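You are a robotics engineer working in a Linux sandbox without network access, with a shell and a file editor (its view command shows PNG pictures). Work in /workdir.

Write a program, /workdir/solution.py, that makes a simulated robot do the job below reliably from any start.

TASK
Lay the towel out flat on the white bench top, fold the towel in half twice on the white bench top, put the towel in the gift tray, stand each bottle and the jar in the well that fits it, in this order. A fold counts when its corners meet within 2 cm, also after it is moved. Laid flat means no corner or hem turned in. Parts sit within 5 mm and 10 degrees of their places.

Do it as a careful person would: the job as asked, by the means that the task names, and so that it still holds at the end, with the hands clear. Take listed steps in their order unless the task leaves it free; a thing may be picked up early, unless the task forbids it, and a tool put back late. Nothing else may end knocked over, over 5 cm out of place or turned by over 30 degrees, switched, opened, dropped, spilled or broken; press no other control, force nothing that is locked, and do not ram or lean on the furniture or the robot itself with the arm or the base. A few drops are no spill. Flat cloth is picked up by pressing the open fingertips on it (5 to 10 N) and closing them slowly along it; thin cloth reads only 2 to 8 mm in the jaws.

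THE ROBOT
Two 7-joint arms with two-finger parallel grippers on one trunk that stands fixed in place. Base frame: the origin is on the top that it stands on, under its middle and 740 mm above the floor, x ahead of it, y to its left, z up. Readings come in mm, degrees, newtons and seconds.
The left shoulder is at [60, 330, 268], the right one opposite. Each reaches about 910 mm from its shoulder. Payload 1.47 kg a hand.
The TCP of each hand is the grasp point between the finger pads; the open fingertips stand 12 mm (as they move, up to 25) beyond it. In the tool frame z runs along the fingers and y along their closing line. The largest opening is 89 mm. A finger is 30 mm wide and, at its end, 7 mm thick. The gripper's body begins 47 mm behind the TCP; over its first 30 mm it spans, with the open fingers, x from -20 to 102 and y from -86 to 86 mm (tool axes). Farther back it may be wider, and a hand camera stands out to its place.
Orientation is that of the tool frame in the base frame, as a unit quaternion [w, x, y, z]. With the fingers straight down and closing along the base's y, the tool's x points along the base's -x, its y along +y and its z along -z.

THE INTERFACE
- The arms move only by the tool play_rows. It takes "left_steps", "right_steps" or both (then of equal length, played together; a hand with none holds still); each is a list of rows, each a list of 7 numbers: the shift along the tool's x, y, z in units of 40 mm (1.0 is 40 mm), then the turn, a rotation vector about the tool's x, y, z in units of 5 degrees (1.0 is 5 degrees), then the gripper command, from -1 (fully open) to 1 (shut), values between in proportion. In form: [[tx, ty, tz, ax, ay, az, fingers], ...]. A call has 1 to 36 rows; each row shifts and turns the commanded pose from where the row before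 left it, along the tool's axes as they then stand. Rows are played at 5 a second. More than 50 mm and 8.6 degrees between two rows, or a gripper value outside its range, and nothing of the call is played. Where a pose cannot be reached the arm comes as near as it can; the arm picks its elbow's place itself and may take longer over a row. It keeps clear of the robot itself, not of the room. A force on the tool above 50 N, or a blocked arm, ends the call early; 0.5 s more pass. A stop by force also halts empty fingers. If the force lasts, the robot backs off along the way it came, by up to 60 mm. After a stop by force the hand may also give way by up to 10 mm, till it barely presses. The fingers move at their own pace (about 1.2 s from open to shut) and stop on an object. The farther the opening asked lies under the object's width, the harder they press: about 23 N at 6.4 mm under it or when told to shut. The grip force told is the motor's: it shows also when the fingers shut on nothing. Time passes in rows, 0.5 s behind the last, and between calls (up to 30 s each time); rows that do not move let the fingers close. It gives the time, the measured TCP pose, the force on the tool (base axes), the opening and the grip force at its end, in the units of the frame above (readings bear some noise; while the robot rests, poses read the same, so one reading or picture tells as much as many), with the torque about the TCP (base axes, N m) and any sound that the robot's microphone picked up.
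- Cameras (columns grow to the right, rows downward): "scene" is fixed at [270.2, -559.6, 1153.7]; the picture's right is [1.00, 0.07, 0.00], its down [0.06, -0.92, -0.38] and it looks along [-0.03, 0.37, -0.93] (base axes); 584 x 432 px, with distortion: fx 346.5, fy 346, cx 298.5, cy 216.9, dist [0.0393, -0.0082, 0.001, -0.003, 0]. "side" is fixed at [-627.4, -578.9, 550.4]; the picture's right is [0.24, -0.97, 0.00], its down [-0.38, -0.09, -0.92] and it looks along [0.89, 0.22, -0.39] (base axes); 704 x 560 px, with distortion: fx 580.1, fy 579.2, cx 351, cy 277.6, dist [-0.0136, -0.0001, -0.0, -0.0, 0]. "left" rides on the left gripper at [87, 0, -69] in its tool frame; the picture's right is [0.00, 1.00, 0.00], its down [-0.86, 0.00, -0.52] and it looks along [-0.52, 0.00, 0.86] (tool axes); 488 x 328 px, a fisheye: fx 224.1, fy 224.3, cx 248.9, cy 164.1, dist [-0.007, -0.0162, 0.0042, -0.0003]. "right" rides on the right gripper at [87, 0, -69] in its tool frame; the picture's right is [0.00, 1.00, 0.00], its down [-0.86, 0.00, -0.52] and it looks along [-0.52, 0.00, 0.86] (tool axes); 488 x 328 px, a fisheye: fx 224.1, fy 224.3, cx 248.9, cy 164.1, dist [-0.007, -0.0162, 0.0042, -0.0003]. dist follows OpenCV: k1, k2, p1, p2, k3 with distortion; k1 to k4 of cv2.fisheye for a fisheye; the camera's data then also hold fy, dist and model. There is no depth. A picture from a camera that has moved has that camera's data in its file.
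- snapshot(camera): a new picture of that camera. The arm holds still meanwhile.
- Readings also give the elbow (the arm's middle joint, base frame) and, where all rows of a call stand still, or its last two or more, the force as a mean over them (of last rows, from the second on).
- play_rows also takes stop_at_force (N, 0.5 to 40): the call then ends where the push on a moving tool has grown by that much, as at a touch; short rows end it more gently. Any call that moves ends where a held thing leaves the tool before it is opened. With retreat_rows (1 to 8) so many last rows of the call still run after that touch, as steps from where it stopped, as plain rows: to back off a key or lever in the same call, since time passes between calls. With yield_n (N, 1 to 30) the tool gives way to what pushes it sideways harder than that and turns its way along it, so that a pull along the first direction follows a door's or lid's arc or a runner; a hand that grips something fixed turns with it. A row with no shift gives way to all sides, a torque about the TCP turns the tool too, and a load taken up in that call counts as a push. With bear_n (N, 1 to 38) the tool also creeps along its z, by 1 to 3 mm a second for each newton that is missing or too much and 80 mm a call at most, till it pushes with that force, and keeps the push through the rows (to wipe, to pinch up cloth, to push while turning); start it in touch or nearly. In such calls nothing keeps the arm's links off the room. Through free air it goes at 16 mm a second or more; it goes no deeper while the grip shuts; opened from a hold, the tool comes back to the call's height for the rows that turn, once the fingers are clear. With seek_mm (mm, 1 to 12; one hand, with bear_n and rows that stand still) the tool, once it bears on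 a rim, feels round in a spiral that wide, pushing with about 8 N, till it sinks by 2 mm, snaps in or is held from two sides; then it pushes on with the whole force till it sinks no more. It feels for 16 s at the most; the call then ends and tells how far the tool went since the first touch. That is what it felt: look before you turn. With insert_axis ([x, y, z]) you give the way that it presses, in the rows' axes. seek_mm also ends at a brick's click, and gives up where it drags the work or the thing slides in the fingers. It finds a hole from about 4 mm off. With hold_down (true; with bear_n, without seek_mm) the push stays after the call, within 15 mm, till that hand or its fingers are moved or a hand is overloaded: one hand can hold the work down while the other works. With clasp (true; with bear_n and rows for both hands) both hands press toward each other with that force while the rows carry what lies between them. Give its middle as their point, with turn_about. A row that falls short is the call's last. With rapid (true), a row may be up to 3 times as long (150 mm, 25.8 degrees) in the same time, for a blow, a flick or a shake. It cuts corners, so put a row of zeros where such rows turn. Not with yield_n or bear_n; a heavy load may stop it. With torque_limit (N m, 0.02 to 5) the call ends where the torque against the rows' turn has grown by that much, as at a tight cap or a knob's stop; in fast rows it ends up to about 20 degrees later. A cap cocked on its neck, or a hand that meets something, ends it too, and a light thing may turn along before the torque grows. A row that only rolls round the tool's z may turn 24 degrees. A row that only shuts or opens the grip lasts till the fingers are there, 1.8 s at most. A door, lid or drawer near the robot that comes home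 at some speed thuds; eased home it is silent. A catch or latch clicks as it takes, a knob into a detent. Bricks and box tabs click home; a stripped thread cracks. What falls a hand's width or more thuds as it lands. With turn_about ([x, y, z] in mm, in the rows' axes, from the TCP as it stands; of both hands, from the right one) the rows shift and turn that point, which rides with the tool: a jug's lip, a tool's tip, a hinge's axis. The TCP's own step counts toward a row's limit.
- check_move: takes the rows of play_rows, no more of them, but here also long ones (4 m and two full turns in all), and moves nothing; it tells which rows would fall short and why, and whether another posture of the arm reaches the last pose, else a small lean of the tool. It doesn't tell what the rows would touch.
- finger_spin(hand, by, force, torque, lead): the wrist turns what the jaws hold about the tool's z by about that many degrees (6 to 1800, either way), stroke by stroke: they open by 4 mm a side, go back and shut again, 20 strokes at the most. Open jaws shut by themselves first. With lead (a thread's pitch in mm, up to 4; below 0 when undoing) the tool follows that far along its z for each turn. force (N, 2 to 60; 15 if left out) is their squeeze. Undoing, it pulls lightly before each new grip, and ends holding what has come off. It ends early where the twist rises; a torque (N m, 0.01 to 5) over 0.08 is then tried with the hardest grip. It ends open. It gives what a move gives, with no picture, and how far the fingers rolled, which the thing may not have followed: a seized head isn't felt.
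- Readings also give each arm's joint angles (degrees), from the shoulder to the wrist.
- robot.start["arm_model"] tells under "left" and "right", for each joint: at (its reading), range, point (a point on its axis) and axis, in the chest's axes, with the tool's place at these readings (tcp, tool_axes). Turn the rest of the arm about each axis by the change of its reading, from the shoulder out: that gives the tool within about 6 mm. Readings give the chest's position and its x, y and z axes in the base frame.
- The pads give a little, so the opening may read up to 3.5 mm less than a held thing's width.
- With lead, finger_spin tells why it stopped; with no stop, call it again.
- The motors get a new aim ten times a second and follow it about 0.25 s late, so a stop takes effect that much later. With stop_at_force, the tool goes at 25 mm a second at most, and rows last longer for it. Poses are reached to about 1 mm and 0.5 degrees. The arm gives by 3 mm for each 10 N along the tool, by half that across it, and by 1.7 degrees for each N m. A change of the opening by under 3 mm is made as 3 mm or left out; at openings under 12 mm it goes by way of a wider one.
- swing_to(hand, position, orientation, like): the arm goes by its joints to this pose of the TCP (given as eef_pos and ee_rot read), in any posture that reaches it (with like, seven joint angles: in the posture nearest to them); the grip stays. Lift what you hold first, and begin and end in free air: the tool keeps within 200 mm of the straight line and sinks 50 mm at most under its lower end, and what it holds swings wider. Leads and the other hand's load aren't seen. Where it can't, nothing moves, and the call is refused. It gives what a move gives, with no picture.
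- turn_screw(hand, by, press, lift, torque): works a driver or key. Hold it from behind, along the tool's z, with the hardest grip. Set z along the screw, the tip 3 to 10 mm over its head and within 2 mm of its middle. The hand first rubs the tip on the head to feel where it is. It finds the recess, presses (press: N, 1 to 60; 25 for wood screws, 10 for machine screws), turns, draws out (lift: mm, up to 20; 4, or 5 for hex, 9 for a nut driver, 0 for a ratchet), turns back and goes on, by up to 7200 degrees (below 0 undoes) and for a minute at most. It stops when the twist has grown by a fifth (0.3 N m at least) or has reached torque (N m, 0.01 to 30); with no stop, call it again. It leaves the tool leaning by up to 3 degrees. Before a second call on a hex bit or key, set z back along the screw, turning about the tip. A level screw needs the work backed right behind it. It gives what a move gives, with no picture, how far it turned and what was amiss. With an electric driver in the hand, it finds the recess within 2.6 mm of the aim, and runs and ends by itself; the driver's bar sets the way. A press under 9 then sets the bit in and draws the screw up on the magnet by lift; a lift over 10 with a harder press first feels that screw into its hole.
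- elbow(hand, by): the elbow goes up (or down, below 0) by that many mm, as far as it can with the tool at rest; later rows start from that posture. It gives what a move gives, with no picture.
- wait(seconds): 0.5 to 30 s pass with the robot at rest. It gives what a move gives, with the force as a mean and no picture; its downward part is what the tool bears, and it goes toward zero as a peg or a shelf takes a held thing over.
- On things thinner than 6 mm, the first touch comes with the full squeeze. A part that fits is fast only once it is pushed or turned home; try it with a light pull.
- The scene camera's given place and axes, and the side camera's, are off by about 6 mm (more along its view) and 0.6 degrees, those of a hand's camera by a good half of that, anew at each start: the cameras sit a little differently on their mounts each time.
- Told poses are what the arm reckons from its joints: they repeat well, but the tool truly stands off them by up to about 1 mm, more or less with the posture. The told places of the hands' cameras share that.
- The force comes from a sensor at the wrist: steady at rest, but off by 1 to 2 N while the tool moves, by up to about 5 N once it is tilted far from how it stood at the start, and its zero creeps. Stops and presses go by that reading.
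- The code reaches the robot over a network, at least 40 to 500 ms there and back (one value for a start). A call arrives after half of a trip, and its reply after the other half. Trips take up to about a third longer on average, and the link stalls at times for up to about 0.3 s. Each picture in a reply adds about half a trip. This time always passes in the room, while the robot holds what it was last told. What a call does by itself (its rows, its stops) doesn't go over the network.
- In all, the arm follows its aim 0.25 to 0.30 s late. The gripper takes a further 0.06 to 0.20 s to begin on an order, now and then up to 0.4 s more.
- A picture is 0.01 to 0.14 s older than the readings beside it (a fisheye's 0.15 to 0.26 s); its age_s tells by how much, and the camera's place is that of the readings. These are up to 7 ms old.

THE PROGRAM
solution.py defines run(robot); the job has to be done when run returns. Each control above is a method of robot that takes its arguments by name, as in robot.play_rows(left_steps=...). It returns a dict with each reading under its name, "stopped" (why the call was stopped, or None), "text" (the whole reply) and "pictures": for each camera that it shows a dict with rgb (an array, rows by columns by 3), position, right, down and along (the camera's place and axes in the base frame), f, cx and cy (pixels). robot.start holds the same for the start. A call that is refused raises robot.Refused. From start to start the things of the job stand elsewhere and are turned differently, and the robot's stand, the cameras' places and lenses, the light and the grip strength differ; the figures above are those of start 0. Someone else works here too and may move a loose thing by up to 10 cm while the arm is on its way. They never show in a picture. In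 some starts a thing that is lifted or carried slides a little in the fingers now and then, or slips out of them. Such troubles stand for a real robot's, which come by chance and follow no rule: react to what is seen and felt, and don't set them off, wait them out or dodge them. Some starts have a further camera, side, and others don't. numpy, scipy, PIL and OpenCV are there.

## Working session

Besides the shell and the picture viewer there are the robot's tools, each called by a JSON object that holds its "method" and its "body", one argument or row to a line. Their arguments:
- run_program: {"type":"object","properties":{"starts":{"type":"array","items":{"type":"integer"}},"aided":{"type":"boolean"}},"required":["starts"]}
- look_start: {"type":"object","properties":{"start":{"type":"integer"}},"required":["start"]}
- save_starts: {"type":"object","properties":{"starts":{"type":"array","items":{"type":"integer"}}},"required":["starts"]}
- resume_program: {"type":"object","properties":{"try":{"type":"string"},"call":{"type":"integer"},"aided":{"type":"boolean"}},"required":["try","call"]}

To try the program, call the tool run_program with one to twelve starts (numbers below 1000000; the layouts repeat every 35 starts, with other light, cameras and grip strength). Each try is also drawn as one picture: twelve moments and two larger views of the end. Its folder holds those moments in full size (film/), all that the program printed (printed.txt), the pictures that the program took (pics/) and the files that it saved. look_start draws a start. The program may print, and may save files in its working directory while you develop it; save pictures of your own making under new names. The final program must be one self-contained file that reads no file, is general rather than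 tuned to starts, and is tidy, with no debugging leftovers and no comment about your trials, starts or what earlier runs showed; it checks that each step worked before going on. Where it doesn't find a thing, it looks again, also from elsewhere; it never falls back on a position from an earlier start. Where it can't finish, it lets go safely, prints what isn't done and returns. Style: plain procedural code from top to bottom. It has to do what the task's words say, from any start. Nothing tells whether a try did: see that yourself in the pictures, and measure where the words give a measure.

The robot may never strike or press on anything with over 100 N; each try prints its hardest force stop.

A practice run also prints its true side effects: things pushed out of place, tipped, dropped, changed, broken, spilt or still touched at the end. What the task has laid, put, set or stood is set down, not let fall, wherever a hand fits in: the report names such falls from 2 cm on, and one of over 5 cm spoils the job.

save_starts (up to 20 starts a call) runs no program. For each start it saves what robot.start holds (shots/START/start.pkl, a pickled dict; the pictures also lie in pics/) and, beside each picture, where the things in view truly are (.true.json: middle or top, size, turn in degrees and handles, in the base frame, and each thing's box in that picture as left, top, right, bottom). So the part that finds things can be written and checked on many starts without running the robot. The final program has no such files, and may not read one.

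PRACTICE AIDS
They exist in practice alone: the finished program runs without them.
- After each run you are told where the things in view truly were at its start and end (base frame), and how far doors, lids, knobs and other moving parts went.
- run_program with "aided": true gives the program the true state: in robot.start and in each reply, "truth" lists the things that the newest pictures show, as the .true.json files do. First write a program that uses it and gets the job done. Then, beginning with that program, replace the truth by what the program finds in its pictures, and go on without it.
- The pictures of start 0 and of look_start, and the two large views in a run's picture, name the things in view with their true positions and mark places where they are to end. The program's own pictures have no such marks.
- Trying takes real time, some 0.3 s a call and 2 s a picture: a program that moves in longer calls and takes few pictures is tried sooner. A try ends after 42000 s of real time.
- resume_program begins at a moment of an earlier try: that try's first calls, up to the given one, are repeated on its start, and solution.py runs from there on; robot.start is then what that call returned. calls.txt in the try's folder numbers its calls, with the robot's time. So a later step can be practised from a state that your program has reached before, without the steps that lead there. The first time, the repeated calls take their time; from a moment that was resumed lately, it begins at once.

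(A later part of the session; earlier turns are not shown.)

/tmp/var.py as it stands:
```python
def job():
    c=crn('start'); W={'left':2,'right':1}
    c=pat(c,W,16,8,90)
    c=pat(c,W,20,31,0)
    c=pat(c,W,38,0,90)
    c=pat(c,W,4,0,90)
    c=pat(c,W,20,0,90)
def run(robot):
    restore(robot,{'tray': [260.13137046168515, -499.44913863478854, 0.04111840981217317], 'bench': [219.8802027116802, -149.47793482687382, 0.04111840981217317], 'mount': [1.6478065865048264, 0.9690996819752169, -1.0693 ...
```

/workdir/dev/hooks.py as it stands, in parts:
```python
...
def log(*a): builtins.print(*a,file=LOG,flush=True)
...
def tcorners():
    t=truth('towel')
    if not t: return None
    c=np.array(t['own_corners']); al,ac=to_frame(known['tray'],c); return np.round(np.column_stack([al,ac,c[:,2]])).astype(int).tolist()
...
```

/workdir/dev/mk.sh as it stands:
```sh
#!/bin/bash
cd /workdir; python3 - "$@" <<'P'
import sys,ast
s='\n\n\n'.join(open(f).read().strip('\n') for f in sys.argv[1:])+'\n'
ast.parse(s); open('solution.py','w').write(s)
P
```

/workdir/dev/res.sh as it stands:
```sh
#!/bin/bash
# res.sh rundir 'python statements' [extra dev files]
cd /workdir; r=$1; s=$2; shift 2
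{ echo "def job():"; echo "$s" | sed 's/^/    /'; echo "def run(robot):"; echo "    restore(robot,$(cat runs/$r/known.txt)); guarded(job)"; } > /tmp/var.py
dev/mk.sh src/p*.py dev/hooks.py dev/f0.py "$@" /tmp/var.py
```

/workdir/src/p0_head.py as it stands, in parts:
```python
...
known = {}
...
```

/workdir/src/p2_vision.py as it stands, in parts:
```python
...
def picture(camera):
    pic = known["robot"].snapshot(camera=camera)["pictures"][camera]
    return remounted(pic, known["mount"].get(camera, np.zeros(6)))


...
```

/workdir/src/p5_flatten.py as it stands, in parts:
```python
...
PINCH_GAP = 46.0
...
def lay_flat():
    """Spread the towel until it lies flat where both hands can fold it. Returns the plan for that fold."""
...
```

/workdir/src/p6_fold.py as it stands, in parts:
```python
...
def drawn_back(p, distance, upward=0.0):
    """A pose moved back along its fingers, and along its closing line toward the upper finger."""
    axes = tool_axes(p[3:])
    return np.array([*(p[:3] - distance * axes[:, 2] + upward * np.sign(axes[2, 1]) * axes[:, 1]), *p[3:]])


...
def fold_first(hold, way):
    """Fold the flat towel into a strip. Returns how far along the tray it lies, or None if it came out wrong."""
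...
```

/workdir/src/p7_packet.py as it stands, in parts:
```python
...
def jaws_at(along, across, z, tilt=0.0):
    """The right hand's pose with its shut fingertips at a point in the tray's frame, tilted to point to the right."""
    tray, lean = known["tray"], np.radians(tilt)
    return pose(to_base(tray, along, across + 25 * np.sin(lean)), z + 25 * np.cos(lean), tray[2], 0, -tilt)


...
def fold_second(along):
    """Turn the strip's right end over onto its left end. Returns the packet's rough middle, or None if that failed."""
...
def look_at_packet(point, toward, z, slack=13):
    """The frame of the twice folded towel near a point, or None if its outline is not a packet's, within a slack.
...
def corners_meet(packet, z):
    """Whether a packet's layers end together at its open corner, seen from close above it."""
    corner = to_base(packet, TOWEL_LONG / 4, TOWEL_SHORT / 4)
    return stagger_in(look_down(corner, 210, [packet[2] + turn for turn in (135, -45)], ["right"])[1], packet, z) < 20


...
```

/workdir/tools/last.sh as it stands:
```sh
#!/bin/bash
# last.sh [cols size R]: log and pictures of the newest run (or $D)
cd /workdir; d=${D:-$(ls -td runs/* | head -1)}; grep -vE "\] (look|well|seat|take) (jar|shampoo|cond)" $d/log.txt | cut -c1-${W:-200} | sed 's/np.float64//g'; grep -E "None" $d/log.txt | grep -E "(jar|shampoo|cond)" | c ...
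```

View /workdir/view/a.png

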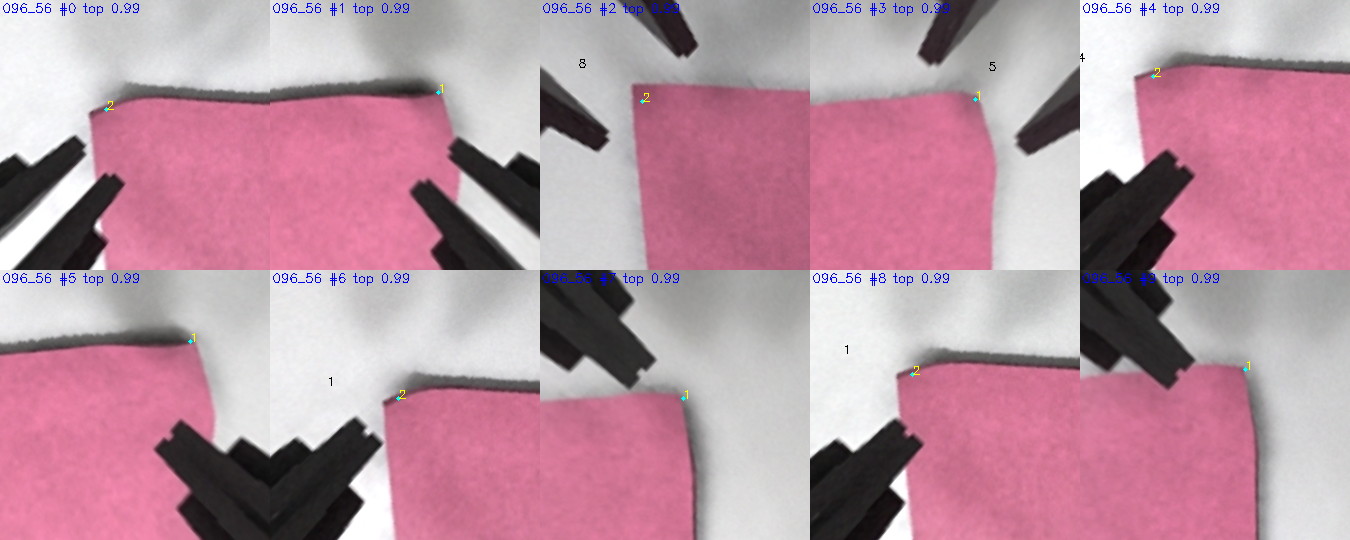

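```bash
cd /workdir; cat > dev/e42.py <<'E'
SKEW=0; LEANS=None
def landing_way(along, across, tilt):
    leans=LEANS or (0,10,tilt,tilt,tilt)
    down = [jaws_at(along, across - back, z, lean) for (back, z), lean in zip(((190, 205), (100, 125), (45, 70), (15, 38), (0, 24)),leans)]
    out = [drawn_back(down[-1], 20, -2), drawn_back(down[-1], 45, -2)]
    return down, out + [jaws_at(along, across, 130)]
_p=pinch
def pinch(grips,gap=PINCH_GAP,force=7):
    return _p({h:p+[0,0,0,SKEW,0,0] for h,p in grips.items()},gap,force)
_o=open_over_lower_finger
def open_over_lower_finger(hands,gap):
    picture('scene'); log('held',tcorners()); _o(hands,gap); picture('scene'); log('open',tcorners())
def two_folds():
    along=fold_first(*lay_flat()); point=fold_second(along)
    packet=look_at_packet(point, known["tray"][2] + 90, 15.0); corners_meet(packet,22.0); return packet
E
dev/res.sh 095_start56 "global LEANS; LEANS=(70,60,50,40,40); two_folds()" dev/e42.py
```

```text
(no output)
```

{"method": "resume_program", "body": {
  "try": "095_start56",
  "call": 69,
  "aided": true
}}

```text
start 56: the program ran to its end; ended at 291 s after 48 calls; force stops 0; side effects: none; picture: runs/097_start56/film.png
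truly, at the start (base frame, mm): towel middle [179.0, 54.0, 20.0], its own corners [[190.0, -4.0, 3.0], [268.0, 86.0, 4.0], [72.0, 144.0, 3.0], [147.0, -74.0, 6.0]], 31% lying open; white bench top top [220.0, -150.0, 0.0], turned -90.0 degrees; tray top [228.0, -500.0, 5.0], turned -90.0 degrees; round conditioner bottle middle [352.0, -741.0, 44.0], turned 94.0 degrees; small shampoo bottle middle [8.0, -563.0, 51.0], turned 13.0 degrees; small mask jar middle [274.0, -709.0, 23.0], turned -32.0 degrees; gift tray middle [260.0, -500.0, 13.0], turned -90.0 degrees
truly, at the end (base frame, mm): towel middle [292.0, -96.0, 12.0], its own corners [[221.0, 14.0, 17.0], [226.0, -2.0, 21.0], [240.0, 7.0, 3.0], [231.0, 5.0, 8.0]], 27% lying open; white bench top top [220.0, -150.0, 0.0], turned -90.0 degrees; tray top [228.0, -502.0, 5.0], turned -90.0 degrees; round conditioner bottle middle [352.0, -741.0, 44.0], turned 94.0 degrees; small shampoo bottle middle [8.0, -563.0, 51.0], turned 13.0 degrees; small mask jar middle [274.0, -709.0, 23.0], turned -32.0 degrees
```

```bash
cd /workdir; tools/last.sh; cp view/a.png view/b.png; dev/res.sh 095_start56 "global LEANS,SKEW; SKEW=8; LEANS=(70,60,50,40,40); two_folds()" dev/e42.py
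```

```text
[c3 185s] #0 look area 0.98 True ([[279, -236, 3], [550, -218, 3], [536, 204, 14], [268, 200, 3]], 0.99, 14.0)
[c3 185s] plan1 ([410.7, -10.4, 1.8], [90.0, -90.0], 0, [113.0, 97.5]) [[19, 263, 3], [290, 281, 3], [276, 703, 14], [8, 699, 3]]
[c5 191s] plan1 ([410.7, -10.4, 1.8], [90.0, -90.0], 0, [113.0, 97.5]) [[19, 263, 3], [290, 281, 3], [276, 703, 14], [8, 699, 3]]
[c10 215s]  pinch True l [405, 182, 50, 92] gap 4.4/28N F[0, 0, 0] r [416, -203, 51, -88] gap 6.3/4N F[0, 0, 0]
held [[-31, 75, 30], [-20, 76, 27], [-20, 502, 3], [-29, 499, 9]]
open [[-31, 75, 30], [-20, 76, 26], [-20, 502, 3], [-29, 499, 9]]
[c21 235s] strip True len 454 w 137..141 [[-30, 75, 31], [-20, 75, 27], [-20, 502, 3], [-29, 499, 9]]
[c27 248s]  slide [-0.0, 11.0, 0.0] [[-28, 91, 43], [-19, 91, 38], [-20, 503, 3], [-28, 501, 9]] 412
[c31 253s] end 42.0 [260.1, -499.4, 0.0] [[-28, 91, 43], [-19, 91, 38], [-20, 503, 3], [-28, 501, 9]]
[c34 267s] take_end True r [303, -395, 54, 0] gap 7.1/4N F[0, 1, 0] [[-28, 100, 50], [-20, 99, 44], [-20, 503, 3], [-28, 501, 9]]
[c34 267s] landing [506.5, 40.0]
held [[-38, 510, 29], [-31, 497, 26], [-20, 506, 3], [-29, 504, 9]]
open [[-38, 510, 27], [-32, 497, 25], [-20, 506, 3], [-29, 504, 9]]
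[c43 284s] FOLD2 [[-39, 513, 17], [-34, 497, 21], [-20, 506, 3], [-29, 504, 8]] 20
[c46 288s] packet True [32.8, 406.6] [148.0, 226.7] fill 0.92 90.6 true [32.2, 403.4] 20
[c48 290s] #5 stagger 12.7 ([[0, 0, 3], [-2, 9, 8], [7, 19, 17], [-9, 14, 21]], 20)
min wall 408 407
```

{"method": "resume_program", "body": {
  "try": "095_start56",
  "call": 69,
  "aided": true
}}

```text
start 56: the program ran to its end; ended at 296 s after 49 calls; force stops 0; side effects: none; picture: runs/098_start56/film.png
truly, at the start (base frame, mm): towel middle [179.0, 54.0, 20.0], its own corners [[190.0, -4.0, 3.0], [268.0, 86.0, 4.0], [72.0, 144.0, 3.0], [147.0, -74.0, 6.0]], 31% lying open; white bench top top [220.0, -150.0, 0.0], turned -90.0 degrees; tray top [228.0, -500.0, 5.0], turned -90.0 degrees; round conditioner bottle middle [352.0, -741.0, 44.0], turned 94.0 degrees; small shampoo bottle middle [8.0, -563.0, 51.0], turned 13.0 degrees; small mask jar middle [274.0, -709.0, 23.0], turned -32.0 degrees; gift tray middle [260.0, -500.0, 13.0], turned -90.0 degrees
truly, at the end (base frame, mm): towel middle [293.0, -96.0, 11.0], its own corners [[223.0, 11.0, 16.0], [229.0, 0.0, 21.0], [234.0, 3.0, 3.0], [234.0, 6.0, 9.0]], 27% lying open; white bench top top [220.0, -150.0, 0.0], turned -90.0 degrees; tray top [228.0, -502.0, 5.0], turned -90.0 degrees; round conditioner bottle middle [352.0, -741.0, 44.0], turned 94.0 degrees; small shampoo bottle middle [8.0, -563.0, 51.0], turned 13.0 degrees; small mask jar middle [274.0, -709.0, 23.0], turned -32.0 degrees
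```

```bash
cd /workdir; tools/last.sh; python3 -c "
import cv2,numpy as np
cv2.imwrite('view/a.png',np.vstack([cv2.imread('view/b.png'),cv2.imread('view/a.png')]))"
```

```text
[c3 185s] #0 look area 0.98 True ([[279, -236, 3], [550, -218, 3], [536, 204, 14], [268, 200, 3]], 0.99, 14.0)
[c3 185s] plan1 ([410.7, -10.4, 1.8], [90.0, -90.0], 0, [113.0, 97.5]) [[19, 263, 3], [290, 281, 3], [276, 703, 14], [8, 699, 3]]
[c5 191s] plan1 ([410.7, -10.4, 1.8], [90.0, -90.0], 0, [113.0, 97.5]) [[19, 263, 3], [290, 281, 3], [276, 703, 14], [8, 699, 3]]
[c10 214s]  pinch True l [405, 182, 50, 100] gap 6.1/6N F[0, 0, 0] r [416, -203, 51, -80] gap 6.3/4N F[0, 0, 0]
held [[-32, 81, 33], [-22, 75, 32], [-25, 499, 3], [-25, 502, 9]]
open [[-32, 81, 33], [-22, 75, 31], [-25, 499, 3], [-25, 502, 9]]
[c22 235s] strip True len 453 w 135..140 [[-32, 81, 33], [-22, 75, 32], [-25, 499, 3], [-25, 502, 9]]
[c28 248s]  slide [-0.0, 10.0, 0.0] [[-28, 94, 42], [-19, 90, 42], [-25, 499, 3], [-25, 503, 9]] 413
[c32 253s] end 43.2 [260.1, -499.4, 0.0] [[-28, 94, 42], [-19, 90, 42], [-25, 499, 3], [-25, 503, 9]]
[c35 272s] take_end True r [304, -396, 55, 0] gap 7.1/6N F[0, 1, 0] [[-29, 96, 47], [-20, 93, 44], [-25, 499, 3], [-25, 503, 9]]
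[c35 272s] landing [506.5, 40.0]
held [[-36, 507, 29], [-29, 498, 29], [-26, 502, 3], [-26, 506, 9]]
open [[-36, 508, 26], [-29, 499, 27], [-26, 502, 3], [-26, 505, 9]]
[c44 289s] FOLD2 [[-37, 510, 16], [-31, 499, 21], [-26, 502, 3], [-26, 505, 9]] 14
[c47 293s] packet True [35.0, 404.9] [145.0, 225.3] fill 0.93 90.9 true [33.2, 403.4] 14
[c49 296s] #5 stagger 9.2 ([[0, 0, 3], [3, 0, 9], [8, 11, 16], [-3, 5, 21]], 14)
min wall 409 409
```

View /workdir/view/a.png

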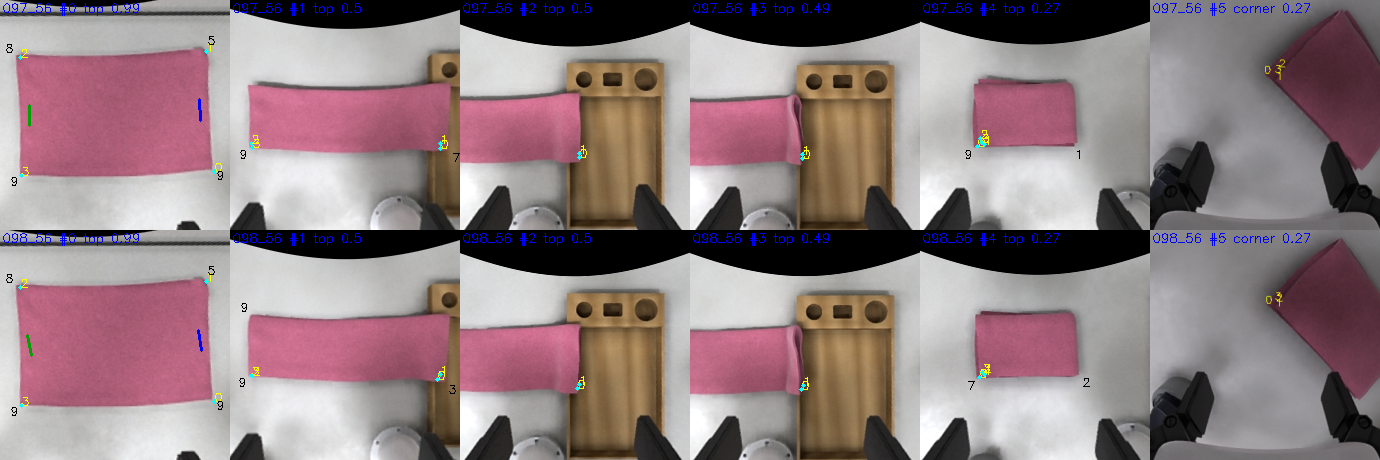

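```bash
cd /workdir && wc -l src/*.py && cat src/p0_head.py src/p1_motion.py
```

```text
   80 src/p0_head.py
  282 src/p1_motion.py
   91 src/p2_vision.py
  132 src/p3_towel_vision.py
  200 src/p4_things.py
  344 src/p5_flatten.py
  122 src/p6_fold.py
  210 src/p7_packet.py
  340 src/p8_containers.py
   43 src/p9_run.py
 1844 total
"""Lay a towel out flat, fold it twice, put it in the gift tray and stand two bottles and a jar in their wells.

Lengths are in mm and angles in degrees, in the base frame. A hand's pose is (x, y, z, yaw, pitch, roll): with pitch and
roll at zero the fingers point down and the tool's x, the side of its camera, points along yaw.
"""
import itertools

import cv2
import numpy as np
from scipy.ndimage import gaussian_filter1d, maximum_filter1d, median_filter
from scipy.optimize import least_squares
from scipy.spatial.transform import Rotation

HANDS = ("left", "right")
OTHER = {"left": "right", "right": "left"}
SIDE = {"left": 1, "right": -1}
SHOULDER = {"left": np.array([60.0, 330.0, 268.0]), "right": np.array([60.0, -330.0, 268.0])}
CAMERA_ON_TOOL = np.array([87.0, 0.0, -69.0])
WIDEST = 88.8
# Balls (x, y, z, radius in the tool frame) that enclose the fingers, the body, the wrist and the camera.
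HAND_BALLS = np.array([[0, 22, 0, 24], [0, -22, 0, 24], [0, 42, -60, 40], [0, -42, -60, 40], [0, 0, -115, 56],
                       [0, 0, -175, 52], [0, 0, -245, 62], [87, 0, -69, 33], [62, 0, -112, 25]], float)

BENCH_SIZE = (800.0, 1280.0)
BENCH_FROM_TRAY = (-40.0, 350.0)
BACK_WALL, END_WALL = 420.0, -790.0     # from the bench's middle to the walls behind it and at its right end
TRAY_SHAPE = (350.0, 205.0, 1.0)
TRAY_HEIGHT, TRAY_FLOOR = 26.0, 5.0
TRAY_SIDE, RIM_INSIDE = 102.5, 96.5     # across the tray, from its middle to its rim's outer and inner faces
BAY_ALONG, BAY_END = -32.0, 105.0       # along the tray, from its middle to the towel bay's middle and far end
WELLS_ALONG, WELL_PLAY = 140.0, 2.0
# Shapes are (length, width, corner radius). The skirt is the cap's height and colour its colour; shade weighs red,
# green and blue so that the body stands out; grip is the height at which the TCP takes the container.
CONTAINERS = {
    "conditioner bottle": {"body": (32, 32, 16), "cap": (24, 24, 12), "height": 88, "skirt": 16, "grip": 56,
                           "colour": "teal", "shade": (0.4, 0, -1.4)},
    "jar": {"body": (46, 46, 23), "cap": (46, 46, 23), "height": 46, "skirt": 12, "grip": 49,
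            "colour": "teal", "shade": (0, 1, 0)},
    "shampoo bottle": {"body": (38, 26, 3), "cap": (36, 24, 9), "height": 102, "skirt": 18, "grip": 74,
                       "colour": "purple", "shade": (-1, 0, 0)}}
TOWEL_LONG, TOWEL_SHORT = 440.0, 272.0
TOWEL_DIAGONAL = float(np.hypot(TOWEL_LONG, TOWEL_SHORT))

# What the program knows so far: the robot, its newest readings, the openings asked for and the places found.
known = {}


class Trouble(Exception):
    """A step that cannot be done."""


# ---------------------------------------------------------------- plane geometry

def wrap(angle):
    return (angle + 180) % 360 - 180


def unit(v):
    return v / (np.linalg.norm(v) + 1e-9)


def heading(v):
    return float(np.degrees(np.arctan2(v[1], v[0])))


def direction(angle):
    return np.array([np.cos(np.radians(angle)), np.sin(np.radians(angle))])


def to_base(frame, along, across):
    """A point given in a frame (x, y, angle), in the base frame."""
    return np.asarray(frame[:2]) + np.multiply.outer(along, direction(frame[2])) \
        + np.multiply.outer(across, direction(frame[2] + 90))


def to_frame(frame, points):
    d = np.asarray(points)[..., :2] - frame[:2]
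    return d @ direction(frame[2]), d @ direction(frame[2] + 90)


# ---------------------------------------------------------------- moving the arms

def tool_axes(angles):
    yaw, pitch, roll = np.moveaxis(np.asarray(angles, float), -1, 0)
    return Rotation.from_euler("ZYX", np.stack([yaw, -pitch, roll + 180], -1), degrees=True).as_matrix()


def bearing(hand, point):
    return heading(np.asarray(point[:2]) - SHOULDER[hand][:2])


def unwound(hand, point, yaw):
    """The value of this yaw that the wrist reaches without passing its end stop."""
    return bearing(hand, point) + wrap(yaw - bearing(hand, point))


def pose_of(hand):
    reading = known["reading"]
    w, x, y, z = reading[hand + "_ee_rot"]
    yaw, pitch, roll = Rotation.from_quat([x, y, z, w]).as_euler("ZYX", degrees=True)
    point = reading[hand + "_eef_pos"]
    by_joints = bearing(hand, point) + SIDE[hand] * reading[hand + "_joint angles"][6]
    return np.array([*point, by_joints + wrap(yaw - by_joints), -pitch, wrap(roll - 180)])


def gap_of(hand):
    return known["reading"][hand + "_finger_gap"]


def force_on(hand):
    reading = known["reading"]
    return np.array(reading.get(hand + "_mean force", reading[hand + "_contact_force"]))


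def pose(point, z, yaw, pitch=0.0, roll=0.0):
    return np.array([point[0], point[1], z, yaw, pitch, roll], float)


def at_height(p, z):
    return np.array([p[0], p[1], z, *p[3:]])


def balls_at(poses):
    poses = np.atleast_2d(poses)
    return poses[:, None, :3] + np.einsum("nij,bj->nbi", tool_axes(poses[:, 3:]), HAND_BALLS[:, :3])


def arm_balls(hand, poses):
    """The centres of the hand's balls, followed by four along the forearm with the elbow up."""
    balls = balls_at(poses)
    wrist = balls[:, 6] - SHOULDER[hand]
    outward = wrist * [1, 1, 0] / np.linalg.norm(wrist[:, :2], axis=1, keepdims=True)
    wrist = wrist - 76 * outward
    length = np.linalg.norm(wrist, axis=1, keepdims=True)
    rise = np.arcsin(wrist[:, 2:] / length) + np.arccos(np.clip((length - 34670 / length) / 595, -1, 1))
    elbow = 298 * (np.cos(rise) * outward + np.sin(rise) * [0, 0, 1])
    forearm = SHOULDER[hand] + elbow[:, None] + np.linspace(0, 1, 4)[:, None] * (wrist - elbow)[:, None]
    return np.concatenate([balls, forearm], axis=1)


def hand_clearance(left_poses, right_poses):
    radii = np.concatenate([HAND_BALLS[:, 3], np.full(4, 62.0)])
    apart = np.linalg.norm(arm_balls("left", left_poses)[:, :, None] - arm_balls("right", right_poses)[:, None], axis=-1)
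    return (apart - radii[:, None] - radii).min()


def reach_margin(hand, poses):
    """How far these poses are inside the arm's reach and the wrist's range.

    Fingers that point away from the shoulder swing the elbow aside, and there is less room for that toward the mast.
    """
    poses = np.atleast_2d(poses)
    fingers = tool_axes(poses[:, 3:])[:, :, 2]
    flange = poses[:, :3] - 246.6 * fingers - SHOULDER[hand]
    along = (flange * fingers).sum(1)
    wrist = np.hypot(along, np.linalg.norm(flange - along[:, None] * fingers, axis=1) - 76)
    outward = np.degrees(np.arctan2(flange[:, 1], flange[:, 0]))
    away, aside = ((fingers[:, :2] * direction(outward + turn).T).sum(1) for turn in (0, -90 * SIDE[hand]))
    return min((645 - wrist).min(), 3 * (wrist - 134).min(), (np.hypot(flange[:, 0], flange[:, 1]) - 140).min(),
               3 * (168 - abs(poses[:, 3] - outward)).min(), 300 * (0.35 + np.clip(aside, 0, 0.3) - away).min())


def wall_distance(points):
    """How far points are from the nearer of the walls behind the bench and at its right end, once these are known."""
    if "bench" not in known:
        return np.full(np.shape(points)[:-1], np.inf)
    along, across = to_frame(known["bench"], points)
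    return np.minimum(BACK_WALL - along, across - END_WALL)


def room_margin(hand, poses):
    """How far the hand stays from the mast, the two arms' columns and the walls, and the elbow from the walls."""
    arm, radii = arm_balls(hand, poses), HAND_BALLS[:, 3]
    balls, elbow = arm[:, :len(radii)], arm[:, len(radii)]
    margins = [np.hypot(balls[..., 0], balls[..., 1]) - 70 - radii, wall_distance(balls) - radii, wall_distance(elbow) - 90]
    for column in HANDS:
        thickness = np.where(balls[..., 2] < 130, 65, 75 if column == hand else 115)
        margins.append(np.linalg.norm(balls[..., :2] - SHOULDER[column][:2], axis=-1) - thickness - radii)
    return min(margin.min() for margin in margins)


def in_rows(ways, step=45.0, turn=8.0):
    """Cut each hand's list of poses into rows of limited length; the hands pass their poses together."""
    count = max(len(way) for way in ways.values())
    ways = {hand: list(way) + [way[-1]] * (count - len(way)) for hand, way in ways.items()}
    rows = {hand: [] for hand in ways}
    for k in range(1, count):
        legs = {hand: way[k] - way[k - 1] for hand, way in ways.items()}
        n = max(int(np.ceil(max(np.linalg.norm(leg[:3]) / step, np.linalg.norm(leg[3:]) / turn, 1)))
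                for leg in legs.values())
        for hand, leg in legs.items():
            rows[hand] += [ways[hand][k - 1] + leg * (i + 1) / n for i in range(n)]
    return {hand: np.array(r) for hand, r in rows.items()}


def with_start(start, ways):
    return {hand: [start[hand], *way] for hand, way in ways.items()}


def way_margin(ways):
    """The least margin along planned ways: to the limits of reach, to the room and to the other hand, parked or not."""
    rows = in_rows({hand: [way[0], *way] for hand, way in ways.items()}, 60, 15)
    margin = min(min(reach_margin(hand, r), room_margin(hand, r)) for hand, r in rows.items())
    return min(margin, hand_clearance(*(rows[hand] if hand in rows else parked(hand) for hand in HANDS)) - 15)


def as_steps(hand, poses, gaps):
    poses = np.vstack([pose_of(hand), poses])
    axes = tool_axes(poses[:, 3:])
    shifts = np.einsum("nji,nj->ni", axes[:-1], np.diff(poses[:, :3], axis=0)) / 40
    turns = Rotation.from_matrix(axes[:-1].transpose(0, 2, 1) @ axes[1:]).as_rotvec(degrees=True) / 5
    return np.column_stack([shifts, turns, np.clip(1 - 2 * np.asarray(gaps) / WIDEST, -1, 1)]).tolist()


def reachable(hand, poses):
    """Whether the robot itself finds that the hand can go through these poses from where it is."""
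    rows = in_rows({hand: [pose_of(hand), *poses]}, 200, 40)[hand]
    steps = as_steps(hand, rows, np.full(len(rows), known["gap"][hand]))
    return "every row is in reach" in known["robot"].check_move(**{hand + "_steps": steps})["text"]


def play(rows, gaps=None, **options):
    """Play up to 36 poses for each hand, with an opening for each. Returns why it stopped early, or None."""
    count = len(next(iter(rows.values())))
    left, right = (rows.get(hand, pose_of(hand)) for hand in HANDS)
    if hand_clearance(left, right) < min(5, hand_clearance(pose_of("left"), pose_of("right")) - 2):
        raise Trouble("the hands would meet")
    gaps = {hand: np.broadcast_to((gaps or {}).get(hand, known["gap"][hand]), count) for hand in rows}
    steps = {hand + "_steps": as_steps(hand, rows[hand], gaps[hand]) for hand in rows}
    known["reading"] = known["robot"].play_rows(**steps, **options)
    known["gap"].update({hand: g[-1] for hand, g in gaps.items()})
    fell_short = "out of reach" in known["reading"]["text"]
    return known["reading"]["stopped"] or ("a pose was out of reach" if fell_short else None)


def let_slip(stopped):
    return stopped is not None and "left the tool" in stopped


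def elbow_swing(hand, rows):
    """For an arm that stands by a wall or ends near its column, how much turning has moved its elbow by each row."""
    poses = np.vstack([pose_of(hand), rows])
    turning = abs(np.diff(poses[:, 3])) + abs(np.diff([bearing(hand, p) for p in poses]))
    cramped = wall_distance(SHOULDER[hand]) < 380 or np.linalg.norm(rows[-1, :2] - SHOULDER[hand][:2]) < 270
    return np.cumsum(turning) * cramped


def keep_elbow_in(hand):
    """Raise an elbow that has swung far aside or toward a wall."""
    reading, plain = known["reading"], arm_balls(hand, pose_of(hand))[0, len(HAND_BALLS)]
    near_wall = wall_distance(reading[hand + "_elbow"]) < min(150, wall_distance(plain) - 20)
    if near_wall or abs(reading[hand + "_joint angles"][2]) > 28 and pose_of(hand)[2] > 120:
        known["reading"] = known["robot"].elbow(hand=hand, by=200)


def move(ways, gaps=None, step=45.0, **options):
    """Move each hand in straight lines through its list of poses. Returns why it stopped early, or None."""
    rows = in_rows({hand: [pose_of(hand), *way] for hand, way in ways.items()}, step)
    while len(next(iter(rows.values()))):
        swings = {hand: elbow_swing(hand, r)[:36] for hand, r in rows.items()}
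        count = max(1, min((swing < 60).sum() for swing in swings.values()))
        stopped = play({hand: r[:count] for hand, r in rows.items()}, gaps, **options)
        if stopped:
            return stopped
        for hand in rows:
            if swings[hand][count - 1] > 15:
                keep_elbow_in(hand)
        rows = {hand: r[count:] for hand, r in rows.items()}
    return None


def go(ways, gaps=None, step=45.0):
    """Move through free air to the end, even if the fingers feel something leave them."""
    stopped = move(ways, gaps, step)
    for _ in range(3):
        if let_slip(stopped):
            stopped = move({hand: rest_of(way, pose_of(hand)) for hand, way in ways.items()}, gaps, step)
    if stopped:
        raise Trouble("an arm was stopped: " + stopped)


def rest_of(way, now):
    """The poses of a way that still lie ahead."""
    for k in range(1, len(way)):
        a, b = way[k - 1][:3], way[k][:3]
        if np.linalg.norm(now[:3] - a) + np.linalg.norm(b - now[:3]) < np.linalg.norm(b - a) + 3:
            return way[k:]
    return way


def set_fingers(gaps, rows=3):
    play({hand: np.tile(pose_of(hand), (rows, 1)) for hand in gaps},
         {hand: np.linspace(known["gap"][hand], gap, rows + 1)[1:] for hand, gap in gaps.items()})


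def off_the_wall(p):
    """A pose, moved toward the bench's front if the hand would be too near to the wall behind it."""
    if "bench" not in known:
        return p
    excess = (to_frame(known["bench"], balls_at(p))[0] + HAND_BALLS[:, 3]).max() - BACK_WALL + 10
    return pose(p[:2] - max(excess, 0) * direction(known["bench"][2]), *p[2:])


def way_between(hand, start, goal, height):
    """Up to a safe height, across, clear of the arm's own column and of the wall, and down to the goal."""
    if np.allclose(start, goal, atol=3):
        return [goal]
    column = SHOULDER[hand][:2]
    first, last = at_height(start, max(start[2], height)), at_height(goal, max(goal[2], height))
    middle = (first + last) / 2
    least = min(300, (np.linalg.norm(first[:2] - column) + np.linalg.norm(last[:2] - column)) / 2 + 40)
    if np.linalg.norm(middle[:2] - column) < least - 45:
        middle[:2] = column + least * direction((bearing(hand, first) + bearing(hand, last)) / 2)
    straight = [*np.linspace(first, middle, 5)[1:], *np.linspace(middle, last, 5)[1:-1]]
    bent = [off_the_wall(p) for p in straight]
    return [first, *([middle] if np.allclose(straight, bent) else bent), last, goal]


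def parked(hand):
    """A pose as far out to the hand's own side as the walls allow, or close in while these are not known."""
    if hand not in known["places"]:
        poses = [pose(SHOULDER[hand][:2] + radius * direction(turn * SIDE[hand]), 380, yaw * SIDE[hand])
                 for turn, radius, yaw in ((45, 290, 0), (20, 260, -20), (0, 215, -75), (-25, 230, -75))]
        if "bench" not in known:
            return poses[-1]
        known["places"][hand] = max(poses, key=lambda p: min(room_margin(hand, p), 15))
    return known["places"][hand]


def unwind(hand):
    """Bring an empty arm whose first and third joints have wound up against each other back to its plain posture."""
    if abs(known["reading"][hand + "_joint angles"][2]) < 30:
        return
    if pose_of(hand)[2] < 220:
        go({hand: [at_height(pose_of(hand), 230)]})
    reading, here = known["reading"], pose_of(hand)
    joints, outward = reading[hand + "_joint angles"], bearing(hand, here)
    plain = [-SIDE[hand] * outward, joints[1] * np.cos(np.radians(joints[2])), 0, joints[3], 0, joints[5],
             SIDE[hand] * (here[3] - outward)]
    try:
        known["reading"] = known["robot"].swing_to(hand=hand, position=list(reading[hand + "_eef_pos"]),
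                                                   orientation=list(reading[hand + "_ee_rot"]), like=list(map(float, plain)))
    except known["robot"].Refused:
        pass


def travel(goals, gaps=None, height=170.0):
    """Bring the hands to their goals, or else aside, over everything on the bench and clear of each other."""
    start = {hand: pose_of(hand) for hand in HANDS}
    end = {hand: goals.get(hand, parked(hand)) for hand in HANDS}
    stops = [dict(zip(HANDS, pair)) for pair in itertools.product(*((end[h], parked(h), start[h]) for h in HANDS))]
    needed = min(15, *(hand_clearance(stop["left"], stop["right"]) - 1 for stop in (start, end)))
    best = (-np.inf, None)
    for between in itertools.chain(*(itertools.permutations(stops[1:-1], n) for n in range(3))):
        route = [start, *between, end]
        legs = [{hand: way_between(hand, a[hand], b[hand], height) for hand in HANDS} for a, b in zip(route, route[1:])]
        best = max(best, (min(hand_clearance(*in_rows(with_start(a, leg)).values()) for a, leg in zip(route, legs)), legs),
                   key=lambda entry: entry[0])
        if best[0] >= needed:
            break
    for leg in best[1]:
        go(leg, gaps)
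```

```bash
cd /workdir && cat src/p6_fold.py
```

```text
# ---------------------------------------------------------------- the first fold
# The towel is lifted by its long middle line and laid down as a strip, open side toward the robot. The strip's right
# end comes to lean against the tray's rim, where it can be taken by its faces for the second fold.

CREASE_INSET = 20.0     # how far inside the cloth's edge a hand takes the crease
TILT = 35.0
OVERHANG = 19.0         # how far beyond the rim's inner face the strip's end is held when it is let go


def measure_towel(towel):
    """A towel's outline, corrected by a view from the opposite side, which cancels the camera's offset on its mount."""
    yaws = [pose_of(towel["hand"])[3] + 180 + turn for turn in (0, 20, -20)]
    pic = look_down(towel["centre"], towel["picture"]["position"][2], yaws, [towel["hand"]])[1]
    other = towel_in(pic, towel["centre"])
    if other is None or np.linalg.norm(other["centre"] - towel["centre"]) > 25:
        return None
    return towel["outline"] + ((other["centre"] - towel["centre"]) / 2 if other["whole"] else 0)


def middle_line(outline):
    """The frame and the length of the line that joins the middles of the towel's short edges."""
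    axis, ends = long_axis(outline), []
    for end in (1, -1):
        corners = [outline[(outline @ (end * direction(axis) + direction(axis + side))).argmax()] for side in (90, -90)]
        ends.append(outline[np.linalg.norm(outline - np.mean(corners, axis=0), axis=1).argmin()])
    return np.array([*np.mean(ends, axis=0), heading(ends[0] - ends[1]) - 90]), np.linalg.norm(ends[0] - ends[1])


def on_crease(frame, along, z, hold, tilt=0.0):
    """Poses of both hands on a line across a frame: wrists splayed apart, fingers tilted toward the far side."""
    poses = side_by_side(frame, along - 25 * np.sin(np.radians(tilt)), hold["span"], z, hold["yaws"])
    for hand in HANDS:
        sense = np.sin(np.radians(hold["yaws"][hand]))
        poses[hand][4:] = -hold["splay"] * SIDE[hand] * sense, -tilt * sense
        poses[hand][:2] += SIDE[hand] * 25 * np.sin(np.radians(hold["splay"])) * direction(frame[2] + 90)
    return poses


def drawn_back(p, distance, upward=0.0):
    """A pose moved back along its fingers, and along its closing line toward the upper finger."""
    axes = tool_axes(p[3:])
    return np.array([*(p[:3] - distance * axes[:, 2] + upward * np.sign(axes[2, 1]) * axes[:, 1]), *p[3:]])


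def crease_holds(frame, span):
    """The ways in which two hands can take the ends of the line across a frame's middle."""
    for flip, cameras, splay in itertools.product((0, 180), ((90, -90), (-90, -90), (90, 90)), (0, 8, 16, -8)):
        turned = np.array([*frame[:2], wrap(frame[2] + flip)])
        if abs(turned[2]) < 115:
            yaws = {hand: unwound(hand, to_base(turned, 0, SIDE[hand] * span / 2), turned[2] + yaw) - turned[2]
                    for hand, yaw in zip(HANDS, cameras)}
            yield {"frame": turned, "span": span, "splay": splay, "yaws": yaws}


def folding_way(hold, target):
    """Lift the crease until both halves hang, carry it to the target, lay the halves down together and draw back.

    The hems first sweep the bench almost level, which turns them all the same way. The hands' tilt takes up the
    length by which the upper half would otherwise overhang the lower. The right hand stays higher by the rim.
    """
    half = TOWEL_SHORT / 2
    steps = ((half + 50, half + 54, 10), (half + 50, half + 34, 24), (half - 30, half - 14, 24), (25, 48, 24),
             (0, TOUCH_Z + 7, 24))
    down = []
    for back, z, higher in steps:
        down.append(on_crease(target, half / 2 - back - 20, z, hold, -TILT))
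        down[-1]["right"][2] += higher
    clear = {hand: drawn_back(p, 50, 10) for hand, p in down[-1].items()}
    return joined([on_crease(hold["frame"], 0, half + 65, hold), *down, clear, on_crease(target, half / 2, 160, hold)])


def plan_first_fold(outline):
    """The hold and the way that fold a flat towel onto the rim, or None if the hands cannot do it from there."""
    frame, length = middle_line(outline)
    tray, plans = known["tray"], []
    for hold in crease_holds(frame, length - 2 * CREASE_INSET):
        taking = way_margin(joined([on_crease(hold["frame"], 0, z, hold) for z in (TOUCH_Z, 130)]))
        for along in range(-60, 61, 15) if taking > 0 else ():
            target = np.array([*to_base(tray, along, RIM_INSIDE - OVERHANG + length / 2), tray[2]])
            way = folding_way(hold, target)
            margin = min(taking, way_margin(way))
            plans.append((min(margin, 20) - abs(hold["splay"]) / 3 - abs(along + 30) / 15, margin, hold, way))
    best = max(plans, key=lambda plan: plan[0], default=None)
    return best[2:] if best and best[1] > 0 else None


def open_over_lower_finger(hands, gap):
    """Open tilted hands so that the lower finger stays where it is."""
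    parts = np.array([0.3, 0.6, 1, 1, 1])
    play({hand: np.array([drawn_back(pose_of(hand), 0, part * (gap - gap_of(hand)) / 2) for part in parts]) for hand in hands},
         {hand: gap_of(hand) + parts * (gap - gap_of(hand)) for hand in hands})


def look_from_right(point, height, z):
    """The towel's outline at the height z, seen by the right hand from above a point, as (along, across) the tray."""
    pic = look_down(point, height, [known["tray"][2]], ["right"])[1]
    if to_frame(known["tray"], point)[1] < 150 and not tray_unmoved(pic):
        look_at_tray()
    towel = towel_in(pic, point, 450, z)
    return np.empty((0, 2)) if towel is None else np.column_stack(to_frame(known["tray"], towel["outline"]))


def strip_is_even(outline):
    """Whether an outline, in the tray's frame, is that of a towel whose long edges lie on each other."""
    if not len(outline) or abs(np.ptp(outline[:, 1]) - TOWEL_LONG) > 35:
        return False
    stations = outline[:, 1].max() - np.arange(20, 300, 20)
    widths = [np.ptp(outline[abs(outline[:, 1] - station) < 3, 0]) for station in stations]
    return TOWEL_SHORT / 2 - 12 < min(widths) and max(widths) < TOWEL_SHORT / 2 + 11


def fold_first(hold, way):
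    """Fold the flat towel into a strip. Returns how far along the tray it lies, or None if it came out wrong."""
    if not pinch(on_crease(hold["frame"], 0, TOUCH_Z + 6, hold), 50):
        return put_down(HANDS)
    go({hand: way[hand][:2] + way[hand][2:3] * 4 for hand in HANDS}, step=28)
    go({hand: way[hand][3:6] for hand in HANDS}, step=48)
    open_over_lower_finger(HANDS, 24)
    go({hand: way[hand][6:] for hand in HANDS}, step=25)
    middle = (way["left"][-1][:2] + way["right"][-1][:2]) / 2 - TOWEL_SHORT / 4 * direction(known["tray"][2])
    outline = look_from_right(middle, 400, 6.0)
    return outline[:, 0].mean() if strip_is_even(outline) else None
```

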